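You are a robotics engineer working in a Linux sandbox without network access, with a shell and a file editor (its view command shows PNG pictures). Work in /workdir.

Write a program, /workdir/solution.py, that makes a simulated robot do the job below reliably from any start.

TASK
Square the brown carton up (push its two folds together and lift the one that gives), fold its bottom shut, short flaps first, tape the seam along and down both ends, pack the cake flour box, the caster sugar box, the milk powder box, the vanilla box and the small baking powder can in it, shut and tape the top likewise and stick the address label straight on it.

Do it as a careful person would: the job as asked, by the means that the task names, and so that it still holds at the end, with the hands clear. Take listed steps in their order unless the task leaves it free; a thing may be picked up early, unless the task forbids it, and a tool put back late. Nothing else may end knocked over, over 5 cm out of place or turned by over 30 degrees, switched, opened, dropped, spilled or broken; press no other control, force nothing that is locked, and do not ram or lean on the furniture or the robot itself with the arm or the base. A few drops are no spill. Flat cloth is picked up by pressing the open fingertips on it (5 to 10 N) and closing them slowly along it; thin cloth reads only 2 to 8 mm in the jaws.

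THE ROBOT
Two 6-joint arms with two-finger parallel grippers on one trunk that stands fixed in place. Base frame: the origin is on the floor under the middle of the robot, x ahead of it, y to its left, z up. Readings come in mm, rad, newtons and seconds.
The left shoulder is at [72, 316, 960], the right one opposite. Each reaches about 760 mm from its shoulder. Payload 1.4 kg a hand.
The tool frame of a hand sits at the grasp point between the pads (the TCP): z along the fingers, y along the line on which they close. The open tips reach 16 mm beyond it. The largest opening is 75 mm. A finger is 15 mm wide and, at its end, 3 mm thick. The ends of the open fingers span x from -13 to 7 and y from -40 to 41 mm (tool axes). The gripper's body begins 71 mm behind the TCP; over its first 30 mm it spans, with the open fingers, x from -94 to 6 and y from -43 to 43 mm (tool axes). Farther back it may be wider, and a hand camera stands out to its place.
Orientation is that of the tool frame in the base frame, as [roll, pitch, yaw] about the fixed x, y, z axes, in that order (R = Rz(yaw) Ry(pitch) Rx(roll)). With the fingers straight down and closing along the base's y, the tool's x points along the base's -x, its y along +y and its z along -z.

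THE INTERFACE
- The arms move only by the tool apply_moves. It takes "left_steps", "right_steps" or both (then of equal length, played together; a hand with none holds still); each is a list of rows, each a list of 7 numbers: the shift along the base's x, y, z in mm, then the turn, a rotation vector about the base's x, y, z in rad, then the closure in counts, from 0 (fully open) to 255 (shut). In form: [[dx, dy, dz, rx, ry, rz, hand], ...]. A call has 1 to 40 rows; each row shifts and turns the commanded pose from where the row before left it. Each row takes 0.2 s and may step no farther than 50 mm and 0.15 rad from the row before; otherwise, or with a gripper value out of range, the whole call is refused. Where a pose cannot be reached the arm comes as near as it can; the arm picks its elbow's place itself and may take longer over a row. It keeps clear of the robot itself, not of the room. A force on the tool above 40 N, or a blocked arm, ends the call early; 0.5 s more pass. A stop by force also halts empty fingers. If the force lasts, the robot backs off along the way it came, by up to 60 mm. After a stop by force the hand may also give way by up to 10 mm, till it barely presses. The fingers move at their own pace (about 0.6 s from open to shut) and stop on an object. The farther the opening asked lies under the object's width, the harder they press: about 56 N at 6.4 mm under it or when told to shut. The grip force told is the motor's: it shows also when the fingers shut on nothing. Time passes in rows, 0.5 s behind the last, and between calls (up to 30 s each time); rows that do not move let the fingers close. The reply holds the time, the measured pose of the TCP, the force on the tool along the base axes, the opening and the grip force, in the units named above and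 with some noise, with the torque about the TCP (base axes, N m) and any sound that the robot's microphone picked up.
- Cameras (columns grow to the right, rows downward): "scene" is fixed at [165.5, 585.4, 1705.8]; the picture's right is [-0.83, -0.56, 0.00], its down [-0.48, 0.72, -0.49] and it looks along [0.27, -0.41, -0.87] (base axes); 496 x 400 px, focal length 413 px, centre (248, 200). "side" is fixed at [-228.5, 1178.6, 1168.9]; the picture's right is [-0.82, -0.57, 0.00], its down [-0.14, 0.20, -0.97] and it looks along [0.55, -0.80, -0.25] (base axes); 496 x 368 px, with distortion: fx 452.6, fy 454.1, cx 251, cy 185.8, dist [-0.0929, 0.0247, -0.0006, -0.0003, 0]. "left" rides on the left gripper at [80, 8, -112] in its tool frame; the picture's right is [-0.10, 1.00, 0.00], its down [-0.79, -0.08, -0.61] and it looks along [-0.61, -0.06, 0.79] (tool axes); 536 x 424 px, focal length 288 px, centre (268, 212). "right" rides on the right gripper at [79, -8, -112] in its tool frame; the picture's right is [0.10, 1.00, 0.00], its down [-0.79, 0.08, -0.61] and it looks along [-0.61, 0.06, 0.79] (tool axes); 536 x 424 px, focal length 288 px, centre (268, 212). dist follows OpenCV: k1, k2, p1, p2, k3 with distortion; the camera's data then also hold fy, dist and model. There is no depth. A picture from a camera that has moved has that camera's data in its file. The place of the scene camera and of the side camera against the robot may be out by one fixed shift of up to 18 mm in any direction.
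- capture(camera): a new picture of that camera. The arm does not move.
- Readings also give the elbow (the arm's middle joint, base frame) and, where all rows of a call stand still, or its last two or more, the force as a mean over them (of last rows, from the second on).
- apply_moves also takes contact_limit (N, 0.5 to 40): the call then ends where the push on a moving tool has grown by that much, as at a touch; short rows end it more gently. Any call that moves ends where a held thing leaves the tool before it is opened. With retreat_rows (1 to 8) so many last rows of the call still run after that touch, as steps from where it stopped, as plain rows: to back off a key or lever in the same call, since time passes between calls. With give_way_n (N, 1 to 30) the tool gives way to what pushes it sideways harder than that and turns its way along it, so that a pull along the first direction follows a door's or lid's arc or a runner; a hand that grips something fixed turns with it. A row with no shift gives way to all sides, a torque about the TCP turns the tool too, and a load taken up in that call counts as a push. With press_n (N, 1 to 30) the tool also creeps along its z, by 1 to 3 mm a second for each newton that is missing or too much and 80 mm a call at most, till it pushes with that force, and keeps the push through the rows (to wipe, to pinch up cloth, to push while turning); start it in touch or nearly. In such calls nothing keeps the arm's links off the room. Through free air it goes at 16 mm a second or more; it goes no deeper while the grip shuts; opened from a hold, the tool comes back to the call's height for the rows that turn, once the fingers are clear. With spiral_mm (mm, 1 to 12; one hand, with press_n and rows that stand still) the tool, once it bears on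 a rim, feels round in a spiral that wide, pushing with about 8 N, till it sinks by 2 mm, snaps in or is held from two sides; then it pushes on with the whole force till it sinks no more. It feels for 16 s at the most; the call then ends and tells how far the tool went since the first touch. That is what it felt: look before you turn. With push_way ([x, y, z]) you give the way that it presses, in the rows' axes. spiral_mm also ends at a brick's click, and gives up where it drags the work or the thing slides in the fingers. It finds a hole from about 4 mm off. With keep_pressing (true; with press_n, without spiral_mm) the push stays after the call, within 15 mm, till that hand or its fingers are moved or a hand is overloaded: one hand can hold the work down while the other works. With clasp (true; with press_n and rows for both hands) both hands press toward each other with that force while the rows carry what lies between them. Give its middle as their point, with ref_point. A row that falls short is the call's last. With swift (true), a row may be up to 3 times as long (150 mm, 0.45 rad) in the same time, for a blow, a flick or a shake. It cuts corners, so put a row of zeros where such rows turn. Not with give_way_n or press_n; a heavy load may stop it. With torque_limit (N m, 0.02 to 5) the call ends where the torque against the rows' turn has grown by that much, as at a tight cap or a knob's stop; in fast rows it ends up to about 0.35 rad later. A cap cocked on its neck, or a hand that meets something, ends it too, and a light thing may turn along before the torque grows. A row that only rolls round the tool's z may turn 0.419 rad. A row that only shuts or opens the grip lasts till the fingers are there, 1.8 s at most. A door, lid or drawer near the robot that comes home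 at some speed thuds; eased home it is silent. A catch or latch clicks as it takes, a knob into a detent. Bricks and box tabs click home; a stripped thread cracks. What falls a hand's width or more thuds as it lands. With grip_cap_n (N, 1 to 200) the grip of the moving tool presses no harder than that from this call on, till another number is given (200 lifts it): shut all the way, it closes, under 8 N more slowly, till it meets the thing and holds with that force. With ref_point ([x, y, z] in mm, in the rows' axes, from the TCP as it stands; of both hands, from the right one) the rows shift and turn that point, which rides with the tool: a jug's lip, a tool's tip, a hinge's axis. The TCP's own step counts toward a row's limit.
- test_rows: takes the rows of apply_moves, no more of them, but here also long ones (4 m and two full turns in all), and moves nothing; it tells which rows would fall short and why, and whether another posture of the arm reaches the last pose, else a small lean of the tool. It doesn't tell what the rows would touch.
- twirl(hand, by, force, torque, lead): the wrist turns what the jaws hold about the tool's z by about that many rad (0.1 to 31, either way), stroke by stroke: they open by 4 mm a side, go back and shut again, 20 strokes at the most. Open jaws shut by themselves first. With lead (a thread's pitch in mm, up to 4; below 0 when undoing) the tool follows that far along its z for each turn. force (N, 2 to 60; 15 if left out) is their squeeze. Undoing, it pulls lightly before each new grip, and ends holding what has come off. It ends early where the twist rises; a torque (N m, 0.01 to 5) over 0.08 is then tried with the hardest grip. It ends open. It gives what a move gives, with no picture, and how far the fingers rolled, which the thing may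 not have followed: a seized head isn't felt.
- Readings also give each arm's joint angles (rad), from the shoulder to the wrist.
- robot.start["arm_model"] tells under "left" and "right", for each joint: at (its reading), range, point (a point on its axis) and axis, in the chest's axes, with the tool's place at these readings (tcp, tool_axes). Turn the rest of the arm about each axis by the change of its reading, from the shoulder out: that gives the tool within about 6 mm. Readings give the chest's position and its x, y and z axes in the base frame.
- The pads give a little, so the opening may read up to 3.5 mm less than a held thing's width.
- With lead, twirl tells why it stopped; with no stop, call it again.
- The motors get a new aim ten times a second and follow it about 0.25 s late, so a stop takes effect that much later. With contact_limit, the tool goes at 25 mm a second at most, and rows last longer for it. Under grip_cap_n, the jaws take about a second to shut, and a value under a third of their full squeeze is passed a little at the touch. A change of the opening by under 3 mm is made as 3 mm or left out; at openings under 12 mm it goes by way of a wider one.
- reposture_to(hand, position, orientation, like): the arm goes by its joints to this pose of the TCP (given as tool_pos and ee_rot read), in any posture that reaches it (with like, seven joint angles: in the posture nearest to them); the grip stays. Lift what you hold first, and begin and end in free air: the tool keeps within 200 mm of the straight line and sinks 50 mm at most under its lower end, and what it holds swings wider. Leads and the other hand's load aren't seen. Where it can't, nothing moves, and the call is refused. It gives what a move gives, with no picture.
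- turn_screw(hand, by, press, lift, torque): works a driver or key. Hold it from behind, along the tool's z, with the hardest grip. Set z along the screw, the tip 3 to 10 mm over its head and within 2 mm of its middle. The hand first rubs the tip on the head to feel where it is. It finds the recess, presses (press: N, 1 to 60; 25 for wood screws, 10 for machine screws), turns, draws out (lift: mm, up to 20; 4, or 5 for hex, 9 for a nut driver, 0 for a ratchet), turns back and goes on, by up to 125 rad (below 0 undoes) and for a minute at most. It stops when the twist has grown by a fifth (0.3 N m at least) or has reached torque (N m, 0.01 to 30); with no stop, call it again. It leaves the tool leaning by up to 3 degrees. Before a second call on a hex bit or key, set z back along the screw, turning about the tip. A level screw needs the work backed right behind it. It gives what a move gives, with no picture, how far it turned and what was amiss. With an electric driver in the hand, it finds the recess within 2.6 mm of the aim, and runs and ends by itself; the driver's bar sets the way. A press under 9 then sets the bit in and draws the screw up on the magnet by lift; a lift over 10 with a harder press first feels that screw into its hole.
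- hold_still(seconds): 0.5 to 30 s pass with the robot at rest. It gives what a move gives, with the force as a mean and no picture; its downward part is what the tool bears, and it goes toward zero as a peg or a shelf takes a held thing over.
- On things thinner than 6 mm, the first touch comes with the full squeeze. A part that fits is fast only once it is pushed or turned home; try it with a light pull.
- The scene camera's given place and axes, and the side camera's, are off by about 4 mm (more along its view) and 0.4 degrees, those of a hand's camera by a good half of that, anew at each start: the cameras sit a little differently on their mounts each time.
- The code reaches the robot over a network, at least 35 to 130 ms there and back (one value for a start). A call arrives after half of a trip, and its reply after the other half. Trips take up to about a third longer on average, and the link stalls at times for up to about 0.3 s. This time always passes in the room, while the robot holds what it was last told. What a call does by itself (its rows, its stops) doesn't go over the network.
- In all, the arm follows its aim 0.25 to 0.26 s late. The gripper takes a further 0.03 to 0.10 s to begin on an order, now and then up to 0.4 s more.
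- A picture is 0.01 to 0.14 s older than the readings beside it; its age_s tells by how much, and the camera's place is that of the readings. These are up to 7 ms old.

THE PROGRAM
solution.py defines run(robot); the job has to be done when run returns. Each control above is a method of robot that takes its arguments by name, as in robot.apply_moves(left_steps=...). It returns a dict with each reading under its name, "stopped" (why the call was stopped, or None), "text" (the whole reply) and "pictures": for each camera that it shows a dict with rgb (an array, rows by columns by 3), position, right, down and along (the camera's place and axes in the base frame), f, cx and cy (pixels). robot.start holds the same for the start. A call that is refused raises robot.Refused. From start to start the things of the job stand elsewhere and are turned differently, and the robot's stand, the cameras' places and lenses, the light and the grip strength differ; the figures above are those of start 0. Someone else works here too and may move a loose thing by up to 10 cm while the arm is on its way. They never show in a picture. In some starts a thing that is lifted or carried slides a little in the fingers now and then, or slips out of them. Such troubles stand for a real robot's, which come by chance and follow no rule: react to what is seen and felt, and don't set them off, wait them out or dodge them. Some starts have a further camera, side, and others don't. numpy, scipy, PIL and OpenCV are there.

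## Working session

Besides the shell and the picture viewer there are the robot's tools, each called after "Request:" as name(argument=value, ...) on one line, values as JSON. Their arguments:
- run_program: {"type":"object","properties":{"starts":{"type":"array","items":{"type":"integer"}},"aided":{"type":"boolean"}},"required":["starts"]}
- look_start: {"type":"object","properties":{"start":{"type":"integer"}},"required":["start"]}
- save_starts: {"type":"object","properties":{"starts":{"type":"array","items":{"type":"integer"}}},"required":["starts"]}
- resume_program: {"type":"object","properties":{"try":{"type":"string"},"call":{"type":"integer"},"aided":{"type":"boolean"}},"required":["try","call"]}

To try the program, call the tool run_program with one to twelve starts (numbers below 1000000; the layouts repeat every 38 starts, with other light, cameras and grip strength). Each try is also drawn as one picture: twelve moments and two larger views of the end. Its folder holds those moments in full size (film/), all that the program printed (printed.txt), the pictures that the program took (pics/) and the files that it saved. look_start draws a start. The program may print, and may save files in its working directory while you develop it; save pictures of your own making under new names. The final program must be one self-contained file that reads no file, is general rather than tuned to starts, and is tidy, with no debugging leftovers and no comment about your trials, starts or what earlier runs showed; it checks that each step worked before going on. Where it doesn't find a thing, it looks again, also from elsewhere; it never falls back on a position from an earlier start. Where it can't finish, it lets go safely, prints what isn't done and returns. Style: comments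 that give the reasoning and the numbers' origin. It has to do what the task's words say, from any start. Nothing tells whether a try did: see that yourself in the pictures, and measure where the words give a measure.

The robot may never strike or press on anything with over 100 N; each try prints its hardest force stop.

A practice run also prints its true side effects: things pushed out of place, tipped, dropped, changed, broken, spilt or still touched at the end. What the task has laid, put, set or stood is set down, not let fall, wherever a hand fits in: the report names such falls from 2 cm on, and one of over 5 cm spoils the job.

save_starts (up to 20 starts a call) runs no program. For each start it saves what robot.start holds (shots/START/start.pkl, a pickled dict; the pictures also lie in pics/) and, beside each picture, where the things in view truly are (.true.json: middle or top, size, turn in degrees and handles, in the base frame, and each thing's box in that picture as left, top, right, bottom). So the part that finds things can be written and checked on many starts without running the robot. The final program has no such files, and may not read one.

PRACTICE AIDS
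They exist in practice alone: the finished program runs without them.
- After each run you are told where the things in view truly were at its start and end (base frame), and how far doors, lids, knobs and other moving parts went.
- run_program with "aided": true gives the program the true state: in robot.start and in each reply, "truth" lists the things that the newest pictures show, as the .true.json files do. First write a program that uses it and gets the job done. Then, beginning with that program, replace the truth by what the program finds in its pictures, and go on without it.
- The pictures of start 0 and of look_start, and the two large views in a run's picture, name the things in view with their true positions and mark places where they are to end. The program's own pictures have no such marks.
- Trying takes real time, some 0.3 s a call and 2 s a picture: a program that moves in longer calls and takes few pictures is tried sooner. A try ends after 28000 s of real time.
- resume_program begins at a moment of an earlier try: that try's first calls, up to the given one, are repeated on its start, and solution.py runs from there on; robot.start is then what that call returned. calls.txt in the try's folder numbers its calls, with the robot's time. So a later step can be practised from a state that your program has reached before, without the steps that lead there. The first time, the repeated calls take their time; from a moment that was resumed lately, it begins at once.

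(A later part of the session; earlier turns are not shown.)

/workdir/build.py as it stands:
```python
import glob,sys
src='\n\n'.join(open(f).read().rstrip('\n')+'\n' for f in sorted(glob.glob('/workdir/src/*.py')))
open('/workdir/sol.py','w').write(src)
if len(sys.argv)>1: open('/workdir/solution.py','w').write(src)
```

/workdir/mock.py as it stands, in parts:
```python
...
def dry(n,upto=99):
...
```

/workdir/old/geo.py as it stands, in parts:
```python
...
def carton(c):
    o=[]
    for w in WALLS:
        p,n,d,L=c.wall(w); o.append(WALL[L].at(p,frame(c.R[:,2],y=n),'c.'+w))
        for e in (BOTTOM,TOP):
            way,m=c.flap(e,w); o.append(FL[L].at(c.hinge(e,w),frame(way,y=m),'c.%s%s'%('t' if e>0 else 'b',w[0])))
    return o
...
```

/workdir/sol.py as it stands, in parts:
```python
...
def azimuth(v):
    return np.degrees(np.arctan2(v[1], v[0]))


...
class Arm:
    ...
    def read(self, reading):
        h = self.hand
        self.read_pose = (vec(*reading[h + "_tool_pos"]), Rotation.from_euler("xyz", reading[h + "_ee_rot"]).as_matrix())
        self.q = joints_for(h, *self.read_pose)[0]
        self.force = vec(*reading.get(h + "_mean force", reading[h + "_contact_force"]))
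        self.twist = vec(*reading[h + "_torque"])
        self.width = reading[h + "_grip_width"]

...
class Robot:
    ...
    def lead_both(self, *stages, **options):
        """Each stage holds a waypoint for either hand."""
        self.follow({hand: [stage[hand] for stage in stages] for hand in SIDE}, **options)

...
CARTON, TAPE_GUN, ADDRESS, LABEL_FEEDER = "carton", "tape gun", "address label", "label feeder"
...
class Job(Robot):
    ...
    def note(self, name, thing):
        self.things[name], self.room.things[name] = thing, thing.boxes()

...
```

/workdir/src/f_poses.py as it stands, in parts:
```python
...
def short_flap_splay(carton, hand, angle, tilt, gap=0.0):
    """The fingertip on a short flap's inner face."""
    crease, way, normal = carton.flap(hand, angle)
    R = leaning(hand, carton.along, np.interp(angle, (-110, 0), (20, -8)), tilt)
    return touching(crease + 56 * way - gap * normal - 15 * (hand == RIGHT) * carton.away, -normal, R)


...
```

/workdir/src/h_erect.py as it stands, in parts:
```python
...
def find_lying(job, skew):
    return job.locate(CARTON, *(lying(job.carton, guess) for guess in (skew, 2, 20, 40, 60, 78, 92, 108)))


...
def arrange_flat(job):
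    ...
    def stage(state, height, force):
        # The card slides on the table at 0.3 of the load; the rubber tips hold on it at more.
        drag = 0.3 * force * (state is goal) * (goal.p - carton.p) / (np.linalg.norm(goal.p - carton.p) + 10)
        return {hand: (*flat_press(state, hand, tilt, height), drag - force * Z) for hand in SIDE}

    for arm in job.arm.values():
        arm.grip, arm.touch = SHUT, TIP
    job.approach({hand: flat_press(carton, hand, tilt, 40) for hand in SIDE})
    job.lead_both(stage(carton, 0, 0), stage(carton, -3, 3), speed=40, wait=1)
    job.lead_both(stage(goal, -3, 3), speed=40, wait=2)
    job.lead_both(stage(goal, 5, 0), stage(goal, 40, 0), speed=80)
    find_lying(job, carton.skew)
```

```bash
cd /workdir; cat ds.py dev.py truth.py
```

```text
import sys,glob,pickle,os,time,copy
sys.path.insert(0,'/workdir')
import numpy as np
np.set_printoptions(precision=1,suppress=True,linewidth=190)
from sol import *
import truth as TT
STARTS=[0,1,2,4,5,6,10,16,18,29,32,36]
def raw(s,run='067'):
    st=pickle.load(open(f'/workdir/shots/{s%38}/start.pkl','rb'))
    arms={h:Arm(h,st) for h in SIDE}
    views=[pickle.load(open(f,'rb')) for f in sorted(glob.glob(f'/workdir/runs/{run}_start{s}/view_*.pkl'))[:16]]
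    return arms,views
def cal(s):
    f=f'/workdir/v/cal{s}.pkl'
    if not os.path.exists(f):
        c=Calibration(*raw(s)); c.solve(); pickle.dump(c,open(f,'wb'))
    return pickle.load(open(f,'rb'))
def tr(s):
    T=TT.truth(s%38); T.update(pickle.load(open(f'/workdir/runs/067_start{s}/touch.pkl','rb'))[1]); return T
def touches(s,arms):
    o=[]
    for h,z,q,F in pickle.load(open(f'/workdir/runs/067_start{s}/touch.pkl','rb'))[0]:
        if z==-12:
            a=copy(arms[h]); a.q=q; a.push=-5*Z; o.append(min(a.point(vec(x,y,16))[2] for x in (-13,7) for y in (-3,3))-746.7)
    return np.array(o)
def ortho(v,z,x0,x1,y0,y1,res=1.0):
    xs=np.arange(x1,x0,-res); ys=np.arange(y1,y0,-res); P=np.stack([*np.meshgrid(xs,ys,indexing='ij'),np.full((len(xs),len(ys)),z)],-1)
    uv=v.project(P).astype(np.float32); im=cv2.remap(v.rgb,uv[...,0],uv[...,1],cv2.INTER_CUBIC); ok=cv2.remap(v.free.astype(np.uint8),uv[...,0],uv[...,1],cv2.INTER_NEAREST)>0
    ok&=((P-v.p)@v.R[:,2])>0
    return im*ok[...,None],ok
def save(ims,cols,scale=1,f='/workdir/v/a.png'):
    from montage import montage
    cv2.imwrite(f,montage([np.ascontiguousarray(i[...,::-1]) for i in ims],cols,scale))
def draw(v,things,others=[],scale=1,crop=None):
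    im=cv2.resize(v.rgb,None,fx=scale,fy=scale,interpolation=cv2.INTER_CUBIC)
    for t in things:
        w,px,n=Spots(t,5).seen(v,others)
        if len(w):
            off,st=nearest_edges(v,px,n,1.2); q=st*np.exp(-.5*(off/1.2)**2)
            for p,k in zip(px,q): cv2.circle(im,tuple(int(x) for x in (p+.5)*scale),1,(0,255,0) if k>.3 else (255,0,0),-1)
    return im[:int(300*scale)][::-1,::-1]
def flat(x,y,yaw):
    # middle of the flat carton; yaw of its bottom-to-top axis
    u=rot(Z,yaw)@X; R=np.column_stack([cross(Z,u),Z,u]); return Carton(vec(x,y,743.5+75*np.sin(np.radians(2))),R,2.0)
def az(v): return np.degrees(np.arctan2(v[1],v[0]))
class Par(Thing):
    def __init__(s,f,dims,p,R):
        Thing.__init__(s,p,*f(*dims)); s.R=R; s.f=f; s.dims=np.array(dims,float)
    def changed(s,by):
        by=np.pad(by,(0,6+len(s.dims)-len(by))); return Par(s.f,s.dims+by[6:],s.p+by[:3],turned(np.radians(by[3:6]))@s.R)
def zoom(v,things,p,half=110,scale=3.,others=[]):
    im=draw(v,things,others,scale)[::-1,::-1]; u,w=(v.project(p)*scale).astype(int); h=int(half*scale); im=np.pad(im,((2*h,2*h),(2*h,2*h),(0,0)))
    return im[w+h+h//4:w+3*h-h//4,u+h:u+3*h][::-1,::-1]
import sys,pickle,os,glob,time,copy
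import numpy as np
np.set_printoptions(precision=1,suppress=True,linewidth=170)
import sol
from sol import *
KNOWN=('clock','left_','right_','chest','left joints allow','right joints allow')
class Link:
    def __init__(s,robot,n=0): s.r=robot; s.start=robot.start; s.n=n; s.truth={}; s.clock=robot.start.get('clock',0)
    def __getattr__(s,name):
        f=getattr(s.r,name)
        def call(**kw):
            r=f(**kw); s.n+=1; s.clock=r.get('clock',s.clock)
            if r.get('truth'): s.truth={t['name']:t for t in r['truth']}
            if name!='capture':
                x=[l for l in r['text'].split('\n') if not l.startswith(KNOWN+('stops so far',))]
                if x: print('   !',s.n,name,' | '.join(x)[:230])
            return r
        return call
def begin(robot,frm=None,tag=None):
    sys.stdout=open('log.txt','w',buffering=1)
    if frm is None:
        r=Robot(Link(robot)); furnish(r); return r,{}
    d=sorted(glob.glob(f'/workdir/runs/{frm}*'))[-1]
    n,arms,st=pickle.load(open(f'{d}/ck_{tag}.pkl','rb'))
    L=Link(robot,n); r=Robot.__new__(Robot); r.link=L; r.arm=arms; r.reading=robot.start
    for h,a in arms.items():
        for k,val in Arm(h,pickle.load(open('/workdir/shots/0/start.pkl','rb'))).__dict__.items(): a.__dict__.setdefault(k,val)
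        if isinstance(a.push,tuple): a.push,a.touch=a.push
        if h+'_tool_pos' in robot.start:
            old=a.read_pose[0]; a.read(robot.start)
            if np.linalg.norm(old-a.read_pose[0])>2: print('RESUME MISMATCH',h,old,a.read_pose[0])
            assert np.linalg.norm(old-a.read_pose[0])<8
    r.room=Room(); furnish(r)
    if 'c' in st: r.room.things['carton']=st['c'].boxes()
    return r,st
def ck(r,tag,st=None):
    r.grip({h:a.grip for h,a in r.arm.items()},wait=1)
    pickle.dump((r.link.n,r.arm,st or {}),open(f'ck_{tag}.pkl','wb')); print('== CK',tag,'call',r.link.n,'t',r.link.clock)
def show(r,h,tag=''):
    a=r.arm[h]; p,R=a.pose()
    print(f"{tag} {h[0]} p={p} err={p-a.aim[0]} rot={np.degrees(rotvec(R@a.aim[1].T))} F={a.force} w={a.width}")
def state(r,tag='',cams=('scene',)):
    T={}
    for c in cams: r.link.capture(camera=c); T.update(r.link.truth)
    c=T.get('brown carton',{}); ins=T.get('brown carton inside',{})
    print(tag,f'#{r.link.n} carton',c.get('centre'),c.get('yaw'),c.get('tilt'),'in',ins.get('top'),' '.join(''.join(w[0] for w in n.split()[2:])+'=%g'%t['now'] for n,t in sorted(T.items()) if 'now' in t))
    return T

_look=Robot.look
def look(self,hand,*a,**k):
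    v=_look(self,hand,*a,**k); v.truth=dict(getattr(self.link,'truth',{})); v.tool=self.arm[hand].pose(); v.n=getattr(self.link,'n',0)
    pickle.dump(v,open(f'view_{v.n:04d}.pkl','wb')); return v
Robot.look=look

_send=Robot.send
def send(self,rows,**k):
    ok=_send(self,rows,**k)
    with open('lag.pkl','ab') as f:
        for h in rows:
            a=self.arm[h]; pickle.dump((h,a.q,joints_for(h,*a.command)[0],a.force,a.twist),f)
    return ok
Robot.send=send

def wall(T):
    for n in ('left wall','right wall'):
        if 'brown carton '+n in T: return T['brown carton '+n]['now']
    if 'brown carton back wall' in T: return 180-T['brown carton back wall']['now']
def peek(r,cams=('scene',)):
    T={}
    for c in cams: r.link.capture(camera=c); T.update(r.link.truth)
    return T

SHIFT=vec(16,11,0)
def carton_truth(r,guess,cams=('scene',),tag=''):
    T=peek(r,cams); obs=[]
    c=copy.deepcopy(guess); w=wall(T)
    if w is not None: c.skew=w
    for n,t in T.items():
        k=n.split()
        if n.endswith('flap'): key=(TOP if k[3]=='top' else BOTTOM,k[2]); c.flaps[key]=t['now']; obs.append((key,vec(*t['pivot'])-SHIFT))
    def res(x):
        d=Carton(x[:3],turned(x[3:6])@guess.R,c.skew); o=[d.hinge(*k)+1.75*d.wall(k[1])[1]-p for k,p in obs]
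        f=d.wall(FRONT)[0]-1.75*d.R[:,1]
        if 'brown carton' in T: o.append(f-vec(*T['brown carton']['centre'])+SHIFT)
        if 'brown carton inside' in T: o.append(f+76.5*d.R[:,1]-44.5*d.R[:,2]-vec(*T['brown carton inside']['top'])+SHIFT)
        return np.r_[np.ravel(o),x[3:6]*.5]
    s=least_squares(res,np.r_[guess.p,0,0,0]); c.p,c.R=s.x[:3],turned(s.x[3:6])@guess.R
    print(tag,f'#{r.link.n} p',c.p,'along az %.0f el %.0f'%(np.degrees(np.arctan2(c.R[1,0],c.R[0,0])),np.degrees(np.arcsin(c.R[2,0]))),'top pitch %.0f'%np.degrees(np.arctan2(c.R[2,2],c.R[:,2]@cross(c.R[:,0],Z))),'skew',c.skew if w is not None else '?',' '.join(f"{'t' if k[0]>0 else 'b'}{k[1][0]}={c.flaps[k]:.0f}" for k,_ in obs if abs(c.flaps[k])>1),'res %.1f/%d'%(np.abs(s.fun).max(),len(obs)))
    r.room.things['carton']=c.boxes()
    return c

def gun_boxes(o,Rg): return [Box(o+Rg@vec(*p),Rg,s) for p,s in (((-90,-17,0),(126,22,28)),((34,7.5,3),(104,104,58)),((115,-38,0),(78,48,56)))]
def furnish(r,n=36):
    import truth; T=truth.truth(n); th=r.room.things
    for k,t in T.items():
        if k.endswith(('box','can')): th[k]=[Box(vec(*t['centre'])-SHIFT,rot(Z,t['yaw']),t['size'])]
    l=T['address label']; p,R=vec(*l['centre'])-SHIFT,rot(Z,l['yaw']); G=R@rot(Z,90)
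    th['feeder']=[Box(p*[1,1,0]+784*Z+18*G[:,0],G,(155,120,80))]
    th['gun']=gun_boxes(p*[1,1,0]+G@vec(89,147,777),G)
    th['leaflet']=[Box((760,70,850),np.eye(3),(200,420,220))]

def relabel(c,k):
    # k: 0 same, 1 half turn about the top axis, 2 about the seam, 3 about the across axis
    S=np.diag([(1,1,1),(-1,-1,1),(1,-1,-1),(-1,1,-1)][k]).astype(float)
    sw={FRONT:BACK,BACK:FRONT,LEFT:RIGHT,RIGHT:LEFT}
    m=lambda e,w:(e*int(S[2,2]),sw[w] if (S[0,0] if w in SIDE else S[1,1])<0 else w)
    return Carton(c.p,c.R@S,c.skew if k<2 else 180-c.skew,{m(*key):v for key,v in c.flaps.items()})
def see(r,guess,tag='',cams=('scene',)):
    T=peek(r,cams); w=wall(T); best=None
    for k in range(4):
        c=relabel(guess,k); obs=[]
        if w is not None: c.skew=w
        for n,t in T.items():
            q=n.split()
            if n.endswith('flap'): key=(TOP if q[3]=='top' else BOTTOM,q[2]); c.flaps[key]=t['now']; obs.append((key,vec(*t['pivot'])-SHIFT,vec(*t['axis'])))
        def res(x):
            d=Carton(x[:3],turned(x[3:6])@c.R,c.skew); o=[d.hinge(*key)+1.75*d.wall(key[1])[1]-p for key,p,_ in obs]
            o+=[60*(cross(*d.flap(*key,0)[::-1])-a) for key,_,a in obs]
            f=d.wall(FRONT)[0]-1.75*d.R[:,1]
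            if 'brown carton' in T: o.append(f-vec(*T['brown carton']['centre'])+SHIFT)
            return np.r_[np.ravel(o),x[3:6]*.5]
        s=least_squares(res,np.r_[c.p,0,0,0]); cost=np.linalg.norm(s.x[3:6])+np.abs(s.fun).max()/20
        if best is None or cost<best[0]: best=(cost,relabel(Carton(s.x[:3],turned(s.x[3:6])@c.R,c.skew,c.flaps),k),np.abs(s.fun).max(),len(obs))
    c=best[1]
    print(tag,f'#{r.link.n} p',c.p,'az %.0f el %.0f'%(np.degrees(np.arctan2(c.R[1,0],c.R[0,0])),np.degrees(np.arcsin(c.R[2,0]))),'pitch %.0f'%np.degrees(np.arctan2(c.R[2,2],c.R[:,2]@cross(c.R[:,0],Z))),'skew',c.skew if w is not None else '?',' '.join(f"{'t' if k[0]>0 else 'b'}{k[1][0]}={v:.0f}" for k,v in c.flaps.items() if abs(v)>1),'res %.1f/%d'%best[2:])
    r.room.things['carton']=c.boxes()
    return c
import json,glob
def truth(s):
    T={}
    for f in glob.glob(f'/workdir/shots/{s}/pics/*.true.json'):
        for t in json.load(open(f))['things']: T[t['name']]=t
    return T
```

```bash
cd /workdir; sed -i 's/R=np.column_stack(\[cross(Z,u),Z,u\])/R=np.column_stack([cross(Z,u),-Z,-u])/' ds.py; export OPENBLAS_NUM_THREADS=1; python3 build.py; time python3 mock.py [36] v
```

```text
get_gun_ready 426,20,92 0s 9 20.4
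erect_carton 422,115,92 0s 29 72.4
stand_carton 430,40,115 2s 38 98.19999999999999
shut_bottom 430,40,115 2s 69 214.19999999999987
tape_bottom 430,40,110 7s 141 396.79999999999967
set_upright 418,80,105 3s 152 426.3999999999996
numpy/linalg/_linalg.py:2431: RuntimeWarning: invalid value encountered in det
  r = _umath_linalg.det(a, signature=signature)
Traceback (most recent call last):
  File "/workdir/mock.py", line 52, in <module>
    for n in eval(sys.argv[1]): dry(n)
                                ~~~^^^
  File "/workdir/mock.py", line 44, in dry
    try: step(j)
         ~~~~^^^
  File "/workdir/sol.py", line 2260, in pack_goods
    job.attempt("splay the short flaps", lambda: splay_short_flaps(job), look_again)
    ~~~~~~~~~~~^^^^^^^^^^^^^^^^^^^^^^^^^^^^^^^^^^^^^^^^^^^^^^^^^^^^^^^^^^^^^^^^^^^^^
  File "/workdir/mock.py", line 34, in attempt
    def attempt(s,what,step,*a,**k): step()
                                     ~~~~^^
  File "/workdir/sol.py", line 2260, in <lambda>
    job.attempt("splay the short flaps", lambda: splay_short_flaps(job), look_again)
                                                 ~~~~~~~~~~~~~~~~~^^^^^
  File "/workdir/sol.py", line 2174, in splay_short_flaps
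    job.approach(stage(None, 24, 50))
    ~~~~~~~~~~~~^^^^^^^^^^^^^^^^^^^^^
  File "/workdir/sol.py", line 1342, in approach
    self.travel({**PARKED, **goals})
    ~~~~~~~~~~~^^^^^^^^^^^^^^^^^^^^^
  File "/workdir/sol.py", line 393, in travel
    goals = {hand: goal for hand, goal in goals.items() if distance(goal, self.arm[hand].aim) > 0.5}
                                                           ~~~~~~~~^^^^^^^^^^^^^^^^^^^^^^^^^^
  File "/workdir/sol.py", line 299, in distance
    return max(np.linalg.norm(a[0] - b[0]), 250 * np.linalg.norm(rotvec(a[1] @ b[1].T)))
                                                                 ~~~~~~^^^^^^^^^^^^^^^
  File "/workdir/sol.py", line 55, in rotvec
    return Rotation.from_matrix(R).as_rotvec()
           ~~~~~~~~~~~~~~~~~~~~^^^
  File "scipy/spatial/transform/_rotation.pyx", line 1159, in scipy.spatial.transform._rotation.Rotation.from_matrix
numpy.linalg.LinAlgError: SVD did not converge

real	0m15.497s
user	0m15.352s
sys	0m0.056s
```

```bash
cd /workdir; sed -i 's/np.interp(angle, (-110, 0), (20, -8))/np.interp(angle or 0, (-110, 0), (20, -8))/' src/f_poses.py; export OPENBLAS_NUM_THREADS=1; python3 build.py; time python3 mock.py [36] v 2>&1 | tail -20
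```

```text
get_gun_ready 426,20,92 0s 9 20.4
erect_carton 422,115,92 0s 29 72.4
stand_carton 430,40,115 2s 38 98.19999999999999
shut_bottom 430,40,115 2s 69 214.19999999999987
tape_bottom 430,40,110 7s 141 396.79999999999967
set_upright 418,80,105 3s 152 426.3999999999996
pack_goods 418,80,105 4s 225 604.6
shut_top 418,80,105 3s 260 732.0000000000006
tape_top 430,80,115 7s 332 918.6000000000007
label_top 430,60,65 5s 364 1015.6000000000003
put_gun_back 430,60,65 0s 373 1035.6000000000001
36 e293 422,115,92 430,40,115 418,80,105 418,80,105 430,60,65 | low square_up(12,)=57 open_folds(-38,)=5 stand_up((34, -20),)=5 fold_short_flaps(22,)=57 fold_short_flaps(26,)=37 crease(74,)=22 crease(54,)=27 flatten(15,)=32 hold_shut(35,)=64 hold_shut(35,)=58 turn_over((20, 34),)=49 spread_long_flaps(33,)=36 spread_long_flaps(33,)=75 splay_short_flaps(12,)=28 splay_short_flaps(26,)=35 fold_short_flaps(22,)=48 fold_short_flaps(26,)=48 crease(66,)=8 crease(10, 96)=15 crease(54,)=16 flatten(25,)=22 hold_shut(35,)=75 hold_shut(35,)=87 stick_label(15, 35)=13 stick_label(32,)=31 | near go:r|board=-1 open_folds:r|board=1 splay_short_flaps:l|r=-30 | 33s 373 1035.6000000000001 123
real	0m33.681s
user	0m33.622s
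sys	0m0.050s
```

```bash
cd /workdir; grep -n "def splay" -A32 old/ex2.py | head -80
```

```text
103:def splay(r,c,deep=-62,hold=6):
104-    g=Long(c,BOTTOM)
105-    def P(phi,gap=0,up=0):
106-        o={}
107-        for h in SIDE:
108-            way,n=c.flap(BOTTOM,h,phi); R=leaning(h,g.along,np.interp(phi,(-110,0),(20,-8)),12 if h==LEFT else 26)
109-            o[h]=poke_pose(c.hinge(BOTTOM,h)+56*way-gap*n+up*Z-(0 if h==LEFT else 15)*g.out,-n,R)
110-        return o
111-    r.travel(P(0,24,50)); r.settle(*SIDE,tries=1); both(r,[P(0,20)],speed=100)
112-    both(r,[P(f) for f in np.linspace(0,deep,8)],speed=90,wait=2); d=see(r,c,'splayed')
113-    r.link.hold_still(seconds=hold); both(r,[P(f) for f in np.linspace(deep,-25,3)[1:]]+[P(-25,25,30)],speed=90,wait=2)
114-    return see(r,d,'rest')
115-GOODS={'cake flour box':((110,55,40),-45,36,0),'caster sugar box':((90,50,35),-35,-37,0),'milk powder box':((70,45,30),59,-40,0),'vanilla box':((75,30,28),60,40,0),'small baking powder can':((50,50,40),-10,38,40)}
116-def place_plan(r,c,name,packed):
117-    size,s,y,z=GOODS[name]; g=Long(c,BOTTOM); best=(-99,); boxes=c.boxes()+packed
118-    for lean,pitch,off in product((10,12,14,18),range(-25,11,5),(0,) if 'can' in name else (0,12,22)):
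119-        Q=rot(g.along,-np.sign(y)*lean); B=Q@np.column_stack([g.along,-g.out,Z]); edge=vec(0,np.sign(y)*size[1]/2,-size[2]/2)
120-        mid=c.p*[1,1,0]+s*g.along+y*g.out+(747+z+size[2]/2)*Z; mid=mid+(B@np.eye(3))@(-edge)+Q.T@B@edge
121-        T=rot(Y,pitch*-1)@frame(-Z,x=X); hold=(vec(off,0,size[2]/2-1),T); p,R=mid+B@hold[0],B@T
122-        if min(joints_for(LEFT,p+k*B[:,2],R)[1] for k in (0,185-z))<.08: continue
123-        gap=min(gaps(arm_balls(LEFT,joints_for(LEFT,p+k*B[:,2],R)[0],size[1]+6),boxes).min() for k in (0,25,50,80,110))
124-        score=min(gap,8)-.1*off-.05*lean-.03*abs(pitch)
125-        if score>best[0]: best=(score,gap,lean,pitch,off,hold,(p,R),B[:,2])
126-    print(name,'gap,lean,pitch,off',np.round(best[1:5],1)); return best[5:]
127-def pack(r,c,name,packed):
128-    L=r.arm[LEFT]; size,s,y,z=GOODS[name]; g=Long(c,BOTTOM); hold,P,up=place_plan(r,c,name,packed)
129-    t=truth.truth(36)[name]; m=vec(*t['centre'])-SHIFT; B=rot(Z,t['yaw']); B=B@rot(Z,180*(B[0,0]>0)); p,R=m+B@hold[0],B@hold[1]
130-    L.grip=jaws(min(75,size[1]+22)); r.travel({LEFT:(p+60*Z,R)}); r.line(LEFT,p+32*Z,wait=1); r.settle(LEFT,tries=2); r.line(LEFT,p,speed=60,wait=1)
131-    r.grip({LEFT:SHUT},wait=6,grip_cap_n=16); show(r,LEFT,'gripped'); r.room.things.pop(name)
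132-    box=Box(0*Z,np.eye(3),size).corners(); L.held=np.column_stack([(box-hold[0])@hold[1],np.full(8,4)]); L.load=(size[0]*size[1]*size[2]/170000,-hold[0]@hold[1])
133-    r.shift(LEFT,60*Z,speed=100); r.travel({LEFT:(P[0]+(185-z)*up,P[1])}); r.settle(LEFT,tries=1); T=peek(r,('scene','left')); print('over',T.get(name))
134-    r.line(LEFT,P[0]+25*up,speed=90,wait=1); r.settle(LEFT,tries=1); show(r,LEFT,'low')
135-    r.line(LEFT,P[0]-1*up,speed=40,wait=1); show(r,LEFT,'down'); peek(r,('left',)); L.load=(0,0*Z); L.held=None
```

```bash
cd /workdir; export OPENBLAS_NUM_THREADS=1; (python3 mock.py "range(0,19)" > v/m0.txt 2>&1 &) ; timeout 570 python3 mock.py "range(19,38)" > v/m1.txt 2>&1; cat v/m0.txt v/m1.txt
```

```text
0 e352 507,114,80 478,0,110 442,100,105 FAIL pack_goods: the left arm cannot reach [579. 365. 862.] @['pack', 'approach', 'travel', 'follow', 'follow'] | low | near splay_short_flaps:l|r=-2 | 21s
1 e184 FAIL erect_carton: there is no place on the table where the arms can do the next steps @['square_up', 'arrange_flat', 'best_place'] | low | near | 2s
2 e179 398,-5,99 382,-20,105 382,-20,115 430,-20,110 418,-20,75 | low arrange_flat=-8 open_folds=-10 | near arrange_flat:r|tape gun=-8 go:r|tape gun=-15 open_folds:r|tape gun=-13 fold_short_flaps:l|r=-3 splay_short_flaps:l|r=-33 | 45s
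3 e286 446,72,93 430,40,115 430,80,115 FAIL pack_goods: the left arm cannot reach [512. 548. 843.] @['pack', 'approach', 'travel', 'follow', 'follow'] | low open_folds=-3 | near go:r|board=-4 open_folds:r|board=-4 splay_short_flaps:l|r=-29 | 23s
4 e291 FAIL erect_carton: the left arm cannot reach [600. 210. 890.] @['square_up', 'lead', 'follow', 'follow'] | low | near | 1s
5 e288 461,148,83 FAIL stand_carton: the left arm cannot reach [314. 195. 902.] @['stand_up', 'approach', 'travel', 'follow', 'follow'] | low open_folds=1 | near go:r|board=0 open_folds:r|board=1 open_folds:r|tape gun=2 go:r|tape gun=1 | 7s
6 e240 397,59,92 406,0,110 370,0,105 410,-13,108 418,-20,75 | low open_folds=-1 | near go:l|tray=-2 go:r|board=-1 open_folds:r|board=-1 square_up:l|tray=-5 splay_short_flaps:l|r=-40 | 47s
7 e232 446,156,87 FAIL stand_carton: the left arm finds no free way to [293. 186. 895.] @['stand_up', 'approach', 'travel', 'route'] | low open_folds=-4 stand_up=-4 | near go:r|tape gun=-8 go:r|board=-3 open_folds:r|tape gun=-7 open_folds:r|board=-3 | 14s
8 e281 516,105,80 466,0,110 418,60,110 FAIL pack_goods: the left arm cannot reach [569. 287. 899.] @['pack', 'approach', 'travel', 'follow', 'follow'] | low open_folds=-6 | near splay_short_flaps:l|r=-32 | 23s
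9 e280 500,144,65 430,40,115 430,80,115 FAIL pack_goods: the left arm cannot reach [513. 540. 866.] @['pack', 'approach', 'travel', 'follow', 'follow'] | low open_folds=-6 | near find_lying:l|r=-9 splay_short_flaps:l|r=-29 | 27s
10 e334 501,22,90 490,-20,110 442,40,125 FAIL pack_goods: the left arm cannot reach [562. 224. 889.] @['pack', 'approach', 'travel', 'follow', 'follow'] | low open_folds=-1 | near go:r|board=-3 open_folds:r|board=-3 splay_short_flaps:l|r=-29 | 19s
11 e232 407,155,107 418,40,115 418,60,115 418,60,115 418,60,40 | low open_folds=-6 | near go:r|tape gun=-8 open_folds:r|tape gun=-8 splay_short_flaps:l|r=-31 | 43s
12 e240 451,47,92 454,-20,110 382,-20,115 430,-20,110 430,-20,70 | low open_folds=-3 | near go:r|tape gun=-9 go:l|tray=-5 open_folds:r|tape gun=-9 square_up:l|tray=-6 splay_short_flaps:l|r=-33 | 54s
13 e287 493,113,95 430,40,115 430,80,115 FAIL pack_goods: the left arm cannot reach [572. 295. 897.] @['pack', 'approach', 'travel', 'follow', 'follow'] | low open_folds=-8 | near go:r|tape gun=-10 open_folds:r|tape gun=-9 splay_short_flaps:l|r=-29 | 24s
14 e245 479,141,62 430,40,115 418,60,115 418,60,115 418,60,70 | low open_folds=-3 | near open_folds:r|robot=-5 go:r|robot=-5 splay_short_flaps:l|r=-31 | 49s
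19 e290 456,96,79 FAIL stand_carton: the left arm cannot reach [312. 159. 906.] @['stand_up', 'approach', 'travel', 'follow', 'follow'] | low | near | 5s
20 e176 418,192,80 FAIL stand_carton: the left arm cannot reach [269. 216. 906.] @['stand_up', 'approach', 'travel', 'follow', 'follow'] | low open_folds=-4 stand_up=-9 | near open_folds:r|robot=-5 go:r|robot=-5 go:l|tray=-5 square_up:l|tray=-6 | 5s
21 e341 507,79,90 490,-20,110 442,100,105 FAIL pack_goods: the left arm cannot reach [545. 449. 887.] @['pack', 'approach', 'travel', 'follow', 'follow'] | low open_folds=5 | near go:r|board=-1 open_folds:r|board=1 open_folds:r|tape gun=1 go:r|tape gun=1 splay_short_flaps:l|r=-2 | 19s
22 e220 362,89,98 370,-20,105 370,0,105 394,60,110 370,40,80 | low open_folds=-8 | near go:r|tape gun=-17 open_folds:r|tape gun=-12 stand_up:l|robot=-11 fold_short_flaps:l|r=-4 splay_short_flaps:l|r=-40 | 45s
23 e287 450,208,90 FAIL stand_carton: the left arm cannot reach [298. 236. 903.] @['stand_up', 'approach', 'travel', 'follow', 'follow'] | low open_folds=3 stand_up=1 | near find_lying:l|r=-10 | 7s
24 e228 426,93,78 FAIL stand_carton: the left arm finds no free way to [280. 147. 895.] @['stand_up', 'approach', 'travel', 'route'] | low open_folds=-3 stand_up=-1 | near go:l|tray=-5 square_up:l|tray=-6 | 13s
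25 e230 471,110,65 FAIL stand_carton: the left arm cannot reach [324. 162. 899.] @['stand_up', 'approach', 'travel', 'follow', 'follow'] | low open_folds=2 | near open_folds:r|robot=0 go:r|robot=0 | 7s
26 e328 509,110,72 466,0,110 430,80,105 FAIL pack_goods: the left arm cannot reach [551. 431. 887.] @['pack', 'approach', 'travel', 'follow', 'follow'] | low open_folds=-7 | near go:l|tray=1 square_up:l|tray=0 splay_short_flaps:l|r=-28 | 24s
27 e242 FAIL erect_carton: there is no place on the table where the arms can do the next steps @['square_up', 'arrange_flat', 'best_place'] | low | near | 2s
28 e245 425,117,90 FAIL stand_carton: the left arm cannot reach [270.  99. 895.] @['stand_up', 'approach', 'travel', 'follow', 'follow'] | low open_folds=3 stand_up=2 | near go:r|board=-1 open_folds:r|board=-1 | 7s
29 e236 399,153,87 FAIL stand_carton: the left arm cannot reach [234.  69. 952.] @['stand_up', 'approach', 'travel', 'follow', 'follow'] | low open_folds=-6 stand_up=-18 | near go:l|tray=-5 go:r|board=-4 open_folds:r|board=-4 square_up:l|tray=-5 | 6s
30 e280 476,-17,70 466,-20,110 394,20,105 454,0,110 454,0,65 | low | near splay_short_flaps:l|r=-36 | 46s
31 e174 373,35,109 382,0,110 370,0,105 418,-20,110 406,-20,80 | low open_folds=-9 | near open_folds:l|robot=-6 go:l|robot=-6 go:r|tape gun=-10 go:r|board=-1 open_folds:r|tape gun=-10 open_folds:r|board=-1 square_up:l|robot=-13 stand_up:l|robot=-13 fold_short_flaps:l|r=0 splay_short_flaps:l|r=-40 | 47s
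32 e278 471,97,104 430,40,115 418,60,115 FAIL pack_goods: the left arm cannot reach [571. 248. 883.] @['pack', 'approach', 'travel', 'follow', 'follow'] | low open_folds=-9 | near go:r|tape gun=-11 go:r|board=-1 open_folds:r|tape gun=-11 open_folds:r|board=1 splay_short_flaps:l|r=-31 | 21s
33 e237 416,231,76 FAIL stand_carton: the left arm cannot reach [251. 269. 975.] @['stand_up', 'approach', 'travel', 'follow', 'follow'] | low open_folds=-8 stand_up=-10 | near open_folds:r|robot=-2 go:r|robot=-2 go:l|tray=-5 square_up:l|tray=-5 find_lying:l|r=-11 | 8s
34 e334 551,193,79 454,40,110 454,140,115 478,40,115 490,60,50 | low open_folds=-5 | near go:l|tray=0 go:r|tape gun=-3 open_folds:r|tape gun=0 square_up:l|tray=-4 tape_right_half:l|r=1 splay_short_flaps:l|r=-1 pack:l|r=1 | 47s
35 e213 437,32,91 406,0,110 382,20,110 FAIL shut_top: the left arm cannot reach [251. 129. 910.] @['fold_shut', 'crease', 'approach', 'travel', 'follow', 'follow'] | low open_folds=4 crease=3 | near go:r|board=-1 open_folds:r|board=0 splay_short_flaps:l|r=-37 | 26s
36 e293 422,115,92 430,40,115 418,80,105 418,80,105 430,60,65 | low open_folds=5 stand_up=5 | near go:r|board=-1 open_folds:r|board=1 splay_short_flaps:l|r=-30 | 39s
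37 e339 529,156,93 466,20,110 454,120,115 FAIL pack_goods: the left arm cannot reach [532. 490. 886.] @['pack', 'approach', 'travel', 'follow', 'follow'] | low open_folds=-9 | near go:r|tape gun=-11 open_folds:r|tape gun=-11 find_lying:l|r=-17 stand_up:l|r=-4 splay_short_flaps:l|r=-2 | 23s
```

```bash
cd /workdir; python3 - <<'E'
s=open('src/h_erect.py').read()
s=s.replace("""    job.lead_both(stage(goal, 5, 0), stage(goal, 40, 0), speed=80)
    find_lying(job, carton.skew)""","""    job.lead_both(stage(goal, 5, 0), stage(goal, 40, 0), speed=80)
    job.note(CARTON, goal)
    find_lying(job, carton.skew)""")
open('src/h_erect.py','w').write(s)
s=open('mock.py').read()
s=s.replace("for n in eval(sys.argv[1]): dry(n)","for n in eval(sys.argv[1]): dry(n,int(os.environ.get('UPTO',99)))")
s=s.replace("    out=[]\n","    out=['from %.0f,%.0f,%.0f'%(*j.carton.p[:2],azimuth(j.carton.along))]\n")
open('mock.py','w').write(s)
E
export OPENBLAS_NUM_THREADS=1; python3 build.py; python3 lay.py; (UPTO=4 python3 mock.py "range(0,19)" > v/m0.txt 2>&1 &) ; UPTO=4 timeout 570 python3 mock.py "range(19,38)" > v/m1.txt 2>&1; sleep 5; cat v/m0.txt v/m1.txt
```

```text
0 e352 from 491,21,80 507,114,80 478,0,110 | low | near | 6s
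1 e184 from 385,63,102 FAIL erect_carton: there is no place on the table where the arms can do the next steps @['square_up', 'arrange_flat', 'best_place'] | low | near | 4s
2 e179 from 413,-98,99 421,-4,85 418,-20,105 | low arrange_flat=-8 | near arrange_flat:r|tape gun=-8 | 6s
3 e286 from 451,-23,93 405,130,100 430,40,115 | low | near | 8s
4 e291 from 478,-29,60 FAIL erect_carton: the left arm cannot reach [600. 210. 890.] @['square_up', 'lead', 'follow', 'follow'] | low | near | 1s
5 e288 from 450,55,83 446,167,111 430,40,115 | low | near | 10s
6 e240 from 401,-36,92 401,57,99 406,0,110 | low open_folds=2 | near go:r|board=-1 open_folds:r|board=-1 open_folds:r|tape gun=2 go:r|tape gun=0 go:l|tray=1 square_up:l|tray=-2 | 7s
7 e232 from 441,61,87 416,171,115 430,60,120 | low | near | 11s
8 e281 from 500,12,80 FAIL erect_carton: the left arm cannot reach [601. 270. 917.] @['square_up', 'lead', 'follow', 'follow'] | low | near | 4s
9 e280 from 460,58,65 470,141,93 430,40,115 | low | near open_folds:r|tape gun=1 go:r|tape gun=0 | 12s
10 e334 from 501,-73,90 524,31,76 490,-20,110 | low | near | 9s
11 e232 from 435,64,107 426,151,114 418,40,115 | low | near | 10s
12 e240 from 455,-48,92 448,-2,85 442,-20,110 | low | near | 6s
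13 e287 from 502,18,95 471,108,109 430,40,115 | low | near | 7s
14 e245 from 435,58,62 514,134,69 430,40,115 | low | near find_lying:l|r=-11 | 11s
15 e233 from 397,73,88 427,174,109 418,40,115 | low | near | 9s
16 e230 from 414,38,77 386,144,98 406,40,115 | low stand_up=-1 | near go:r|tape gun=2 | 7s
17 e281 from 501,49,89 404,177,103 430,60,120 | low stand_up=-2 | near go:r|tape gun=2 | 6s
18 e176 from 330,-26,84 374,93,91 406,40,115 | low arrange_flat=-5 open_folds=5 stand_up=4 | near arrange_flat:r|robot=-5 open_folds:r|tape gun=2 go:r|tape gun=1 | 7s
17 e281 502,144,89 430,40,115 430,80,115 430,80,115 418,60,70 | low open_folds=-6 | near go:r|board=-4 open_folds:r|board=-4 open_folds:r|tape gun=-7 go:r|tape gun=-7 find_lying:l|r=-10 stand_up:l|r=1 splay_short_flaps:l|r=-29 | 42s
18 e176 340,68,84 382,0,110 370,0,105 430,-20,110 418,-20,75 | low arrange_flat=-5 open_folds=-31 stand_up=-1 | near arrange_flat:r|robot=-5 open_folds:r|robot=-32 go:r|robot=-33 go:r|board=0 open_folds:r|board=1 fold_short_flaps:l|r=0 splay_short_flaps:l|r=-40 pack:l|robot=-9 | 83s
19 e290 from 438,3,79 421,97,100 430,40,115 | low | near | 9s
20 e176 from 402,99,80 388,165,108 418,60,120 | low open_folds=2 | near go:r|tape gun=1 go:r|board=2 open_folds:r|tape gun=1 open_folds:r|board=2 | 8s
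21 e341 from 507,-16,90 507,79,90 490,-20,110 | low open_folds=5 | near go:r|board=-1 open_folds:r|board=1 open_folds:r|tape gun=1 go:r|tape gun=1 | 7s
22 e220 from 375,-4,98 385,54,84 370,-20,105 | low open_folds=-2 | near open_folds:r|robot=-3 go:r|robot=-3 go:r|tape gun=-9 go:r|board=-4 open_folds:r|tape gun=-9 open_folds:r|board=-3 | 5s
23 e287 from 450,113,90 436,209,118 430,60,120 | low | near find_lying:l|r=-7 | 11s
24 e228 from 406,1,78 512,42,71 466,0,110 | low | near | 14s
25 e230 from 431,24,65 501,74,65 430,40,115 | low | near | 16s
26 e328 from 480,20,72 433,125,100 FAIL stand_carton: the left arm cannot reach [282.  90. 910.] @['stand_up', 'approach', 'travel', 'follow', 'follow'] | low stand_up=-1 | near | 8s
27 e242 from 428,141,63 FAIL erect_carton: there is no place on the table where the arms can do the next steps @['square_up', 'arrange_flat', 'best_place'] | low | near | 4s
28 e245 from 425,22,90 421,134,111 418,40,115 | low | near | 9s
29 e236 from 394,58,87 440,172,108 430,40,115 | low open_folds=-2 | near go:l|tray=-1 go:r|tape gun=-1 open_folds:r|tape gun=-1 square_up:l|tray=-5 | 6s
30 e280 from 443,-105,70 476,-17,70 466,-20,110 | low | near | 5s
31 e174 from 403,-55,109 422,64,88 394,20,110 | low | near | 5s
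32 e278 from 494,5,104 516,97,104 466,0,110 | low | near | 5s
33 e237 from 393,139,76 430,183,104 430,60,120 | low open_folds=5 stand_up=3 | near go:r|tape gun=2 | 7s
34 e334 from 533,100,79 536,169,79 454,40,110 | low | near | 6s
35 e213 from 438,-63,91 437,32,91 406,0,110 | low open_folds=4 | near go:r|board=-1 open_folds:r|board=0 | 4s
36 e293 from 426,20,92 422,115,92 430,40,115 | low open_folds=5 stand_up=5 | near go:r|board=-1 open_folds:r|board=1 | 3s
37 e339 from 534,61,93 440,154,121 466,20,110 | low | near | 4s
```

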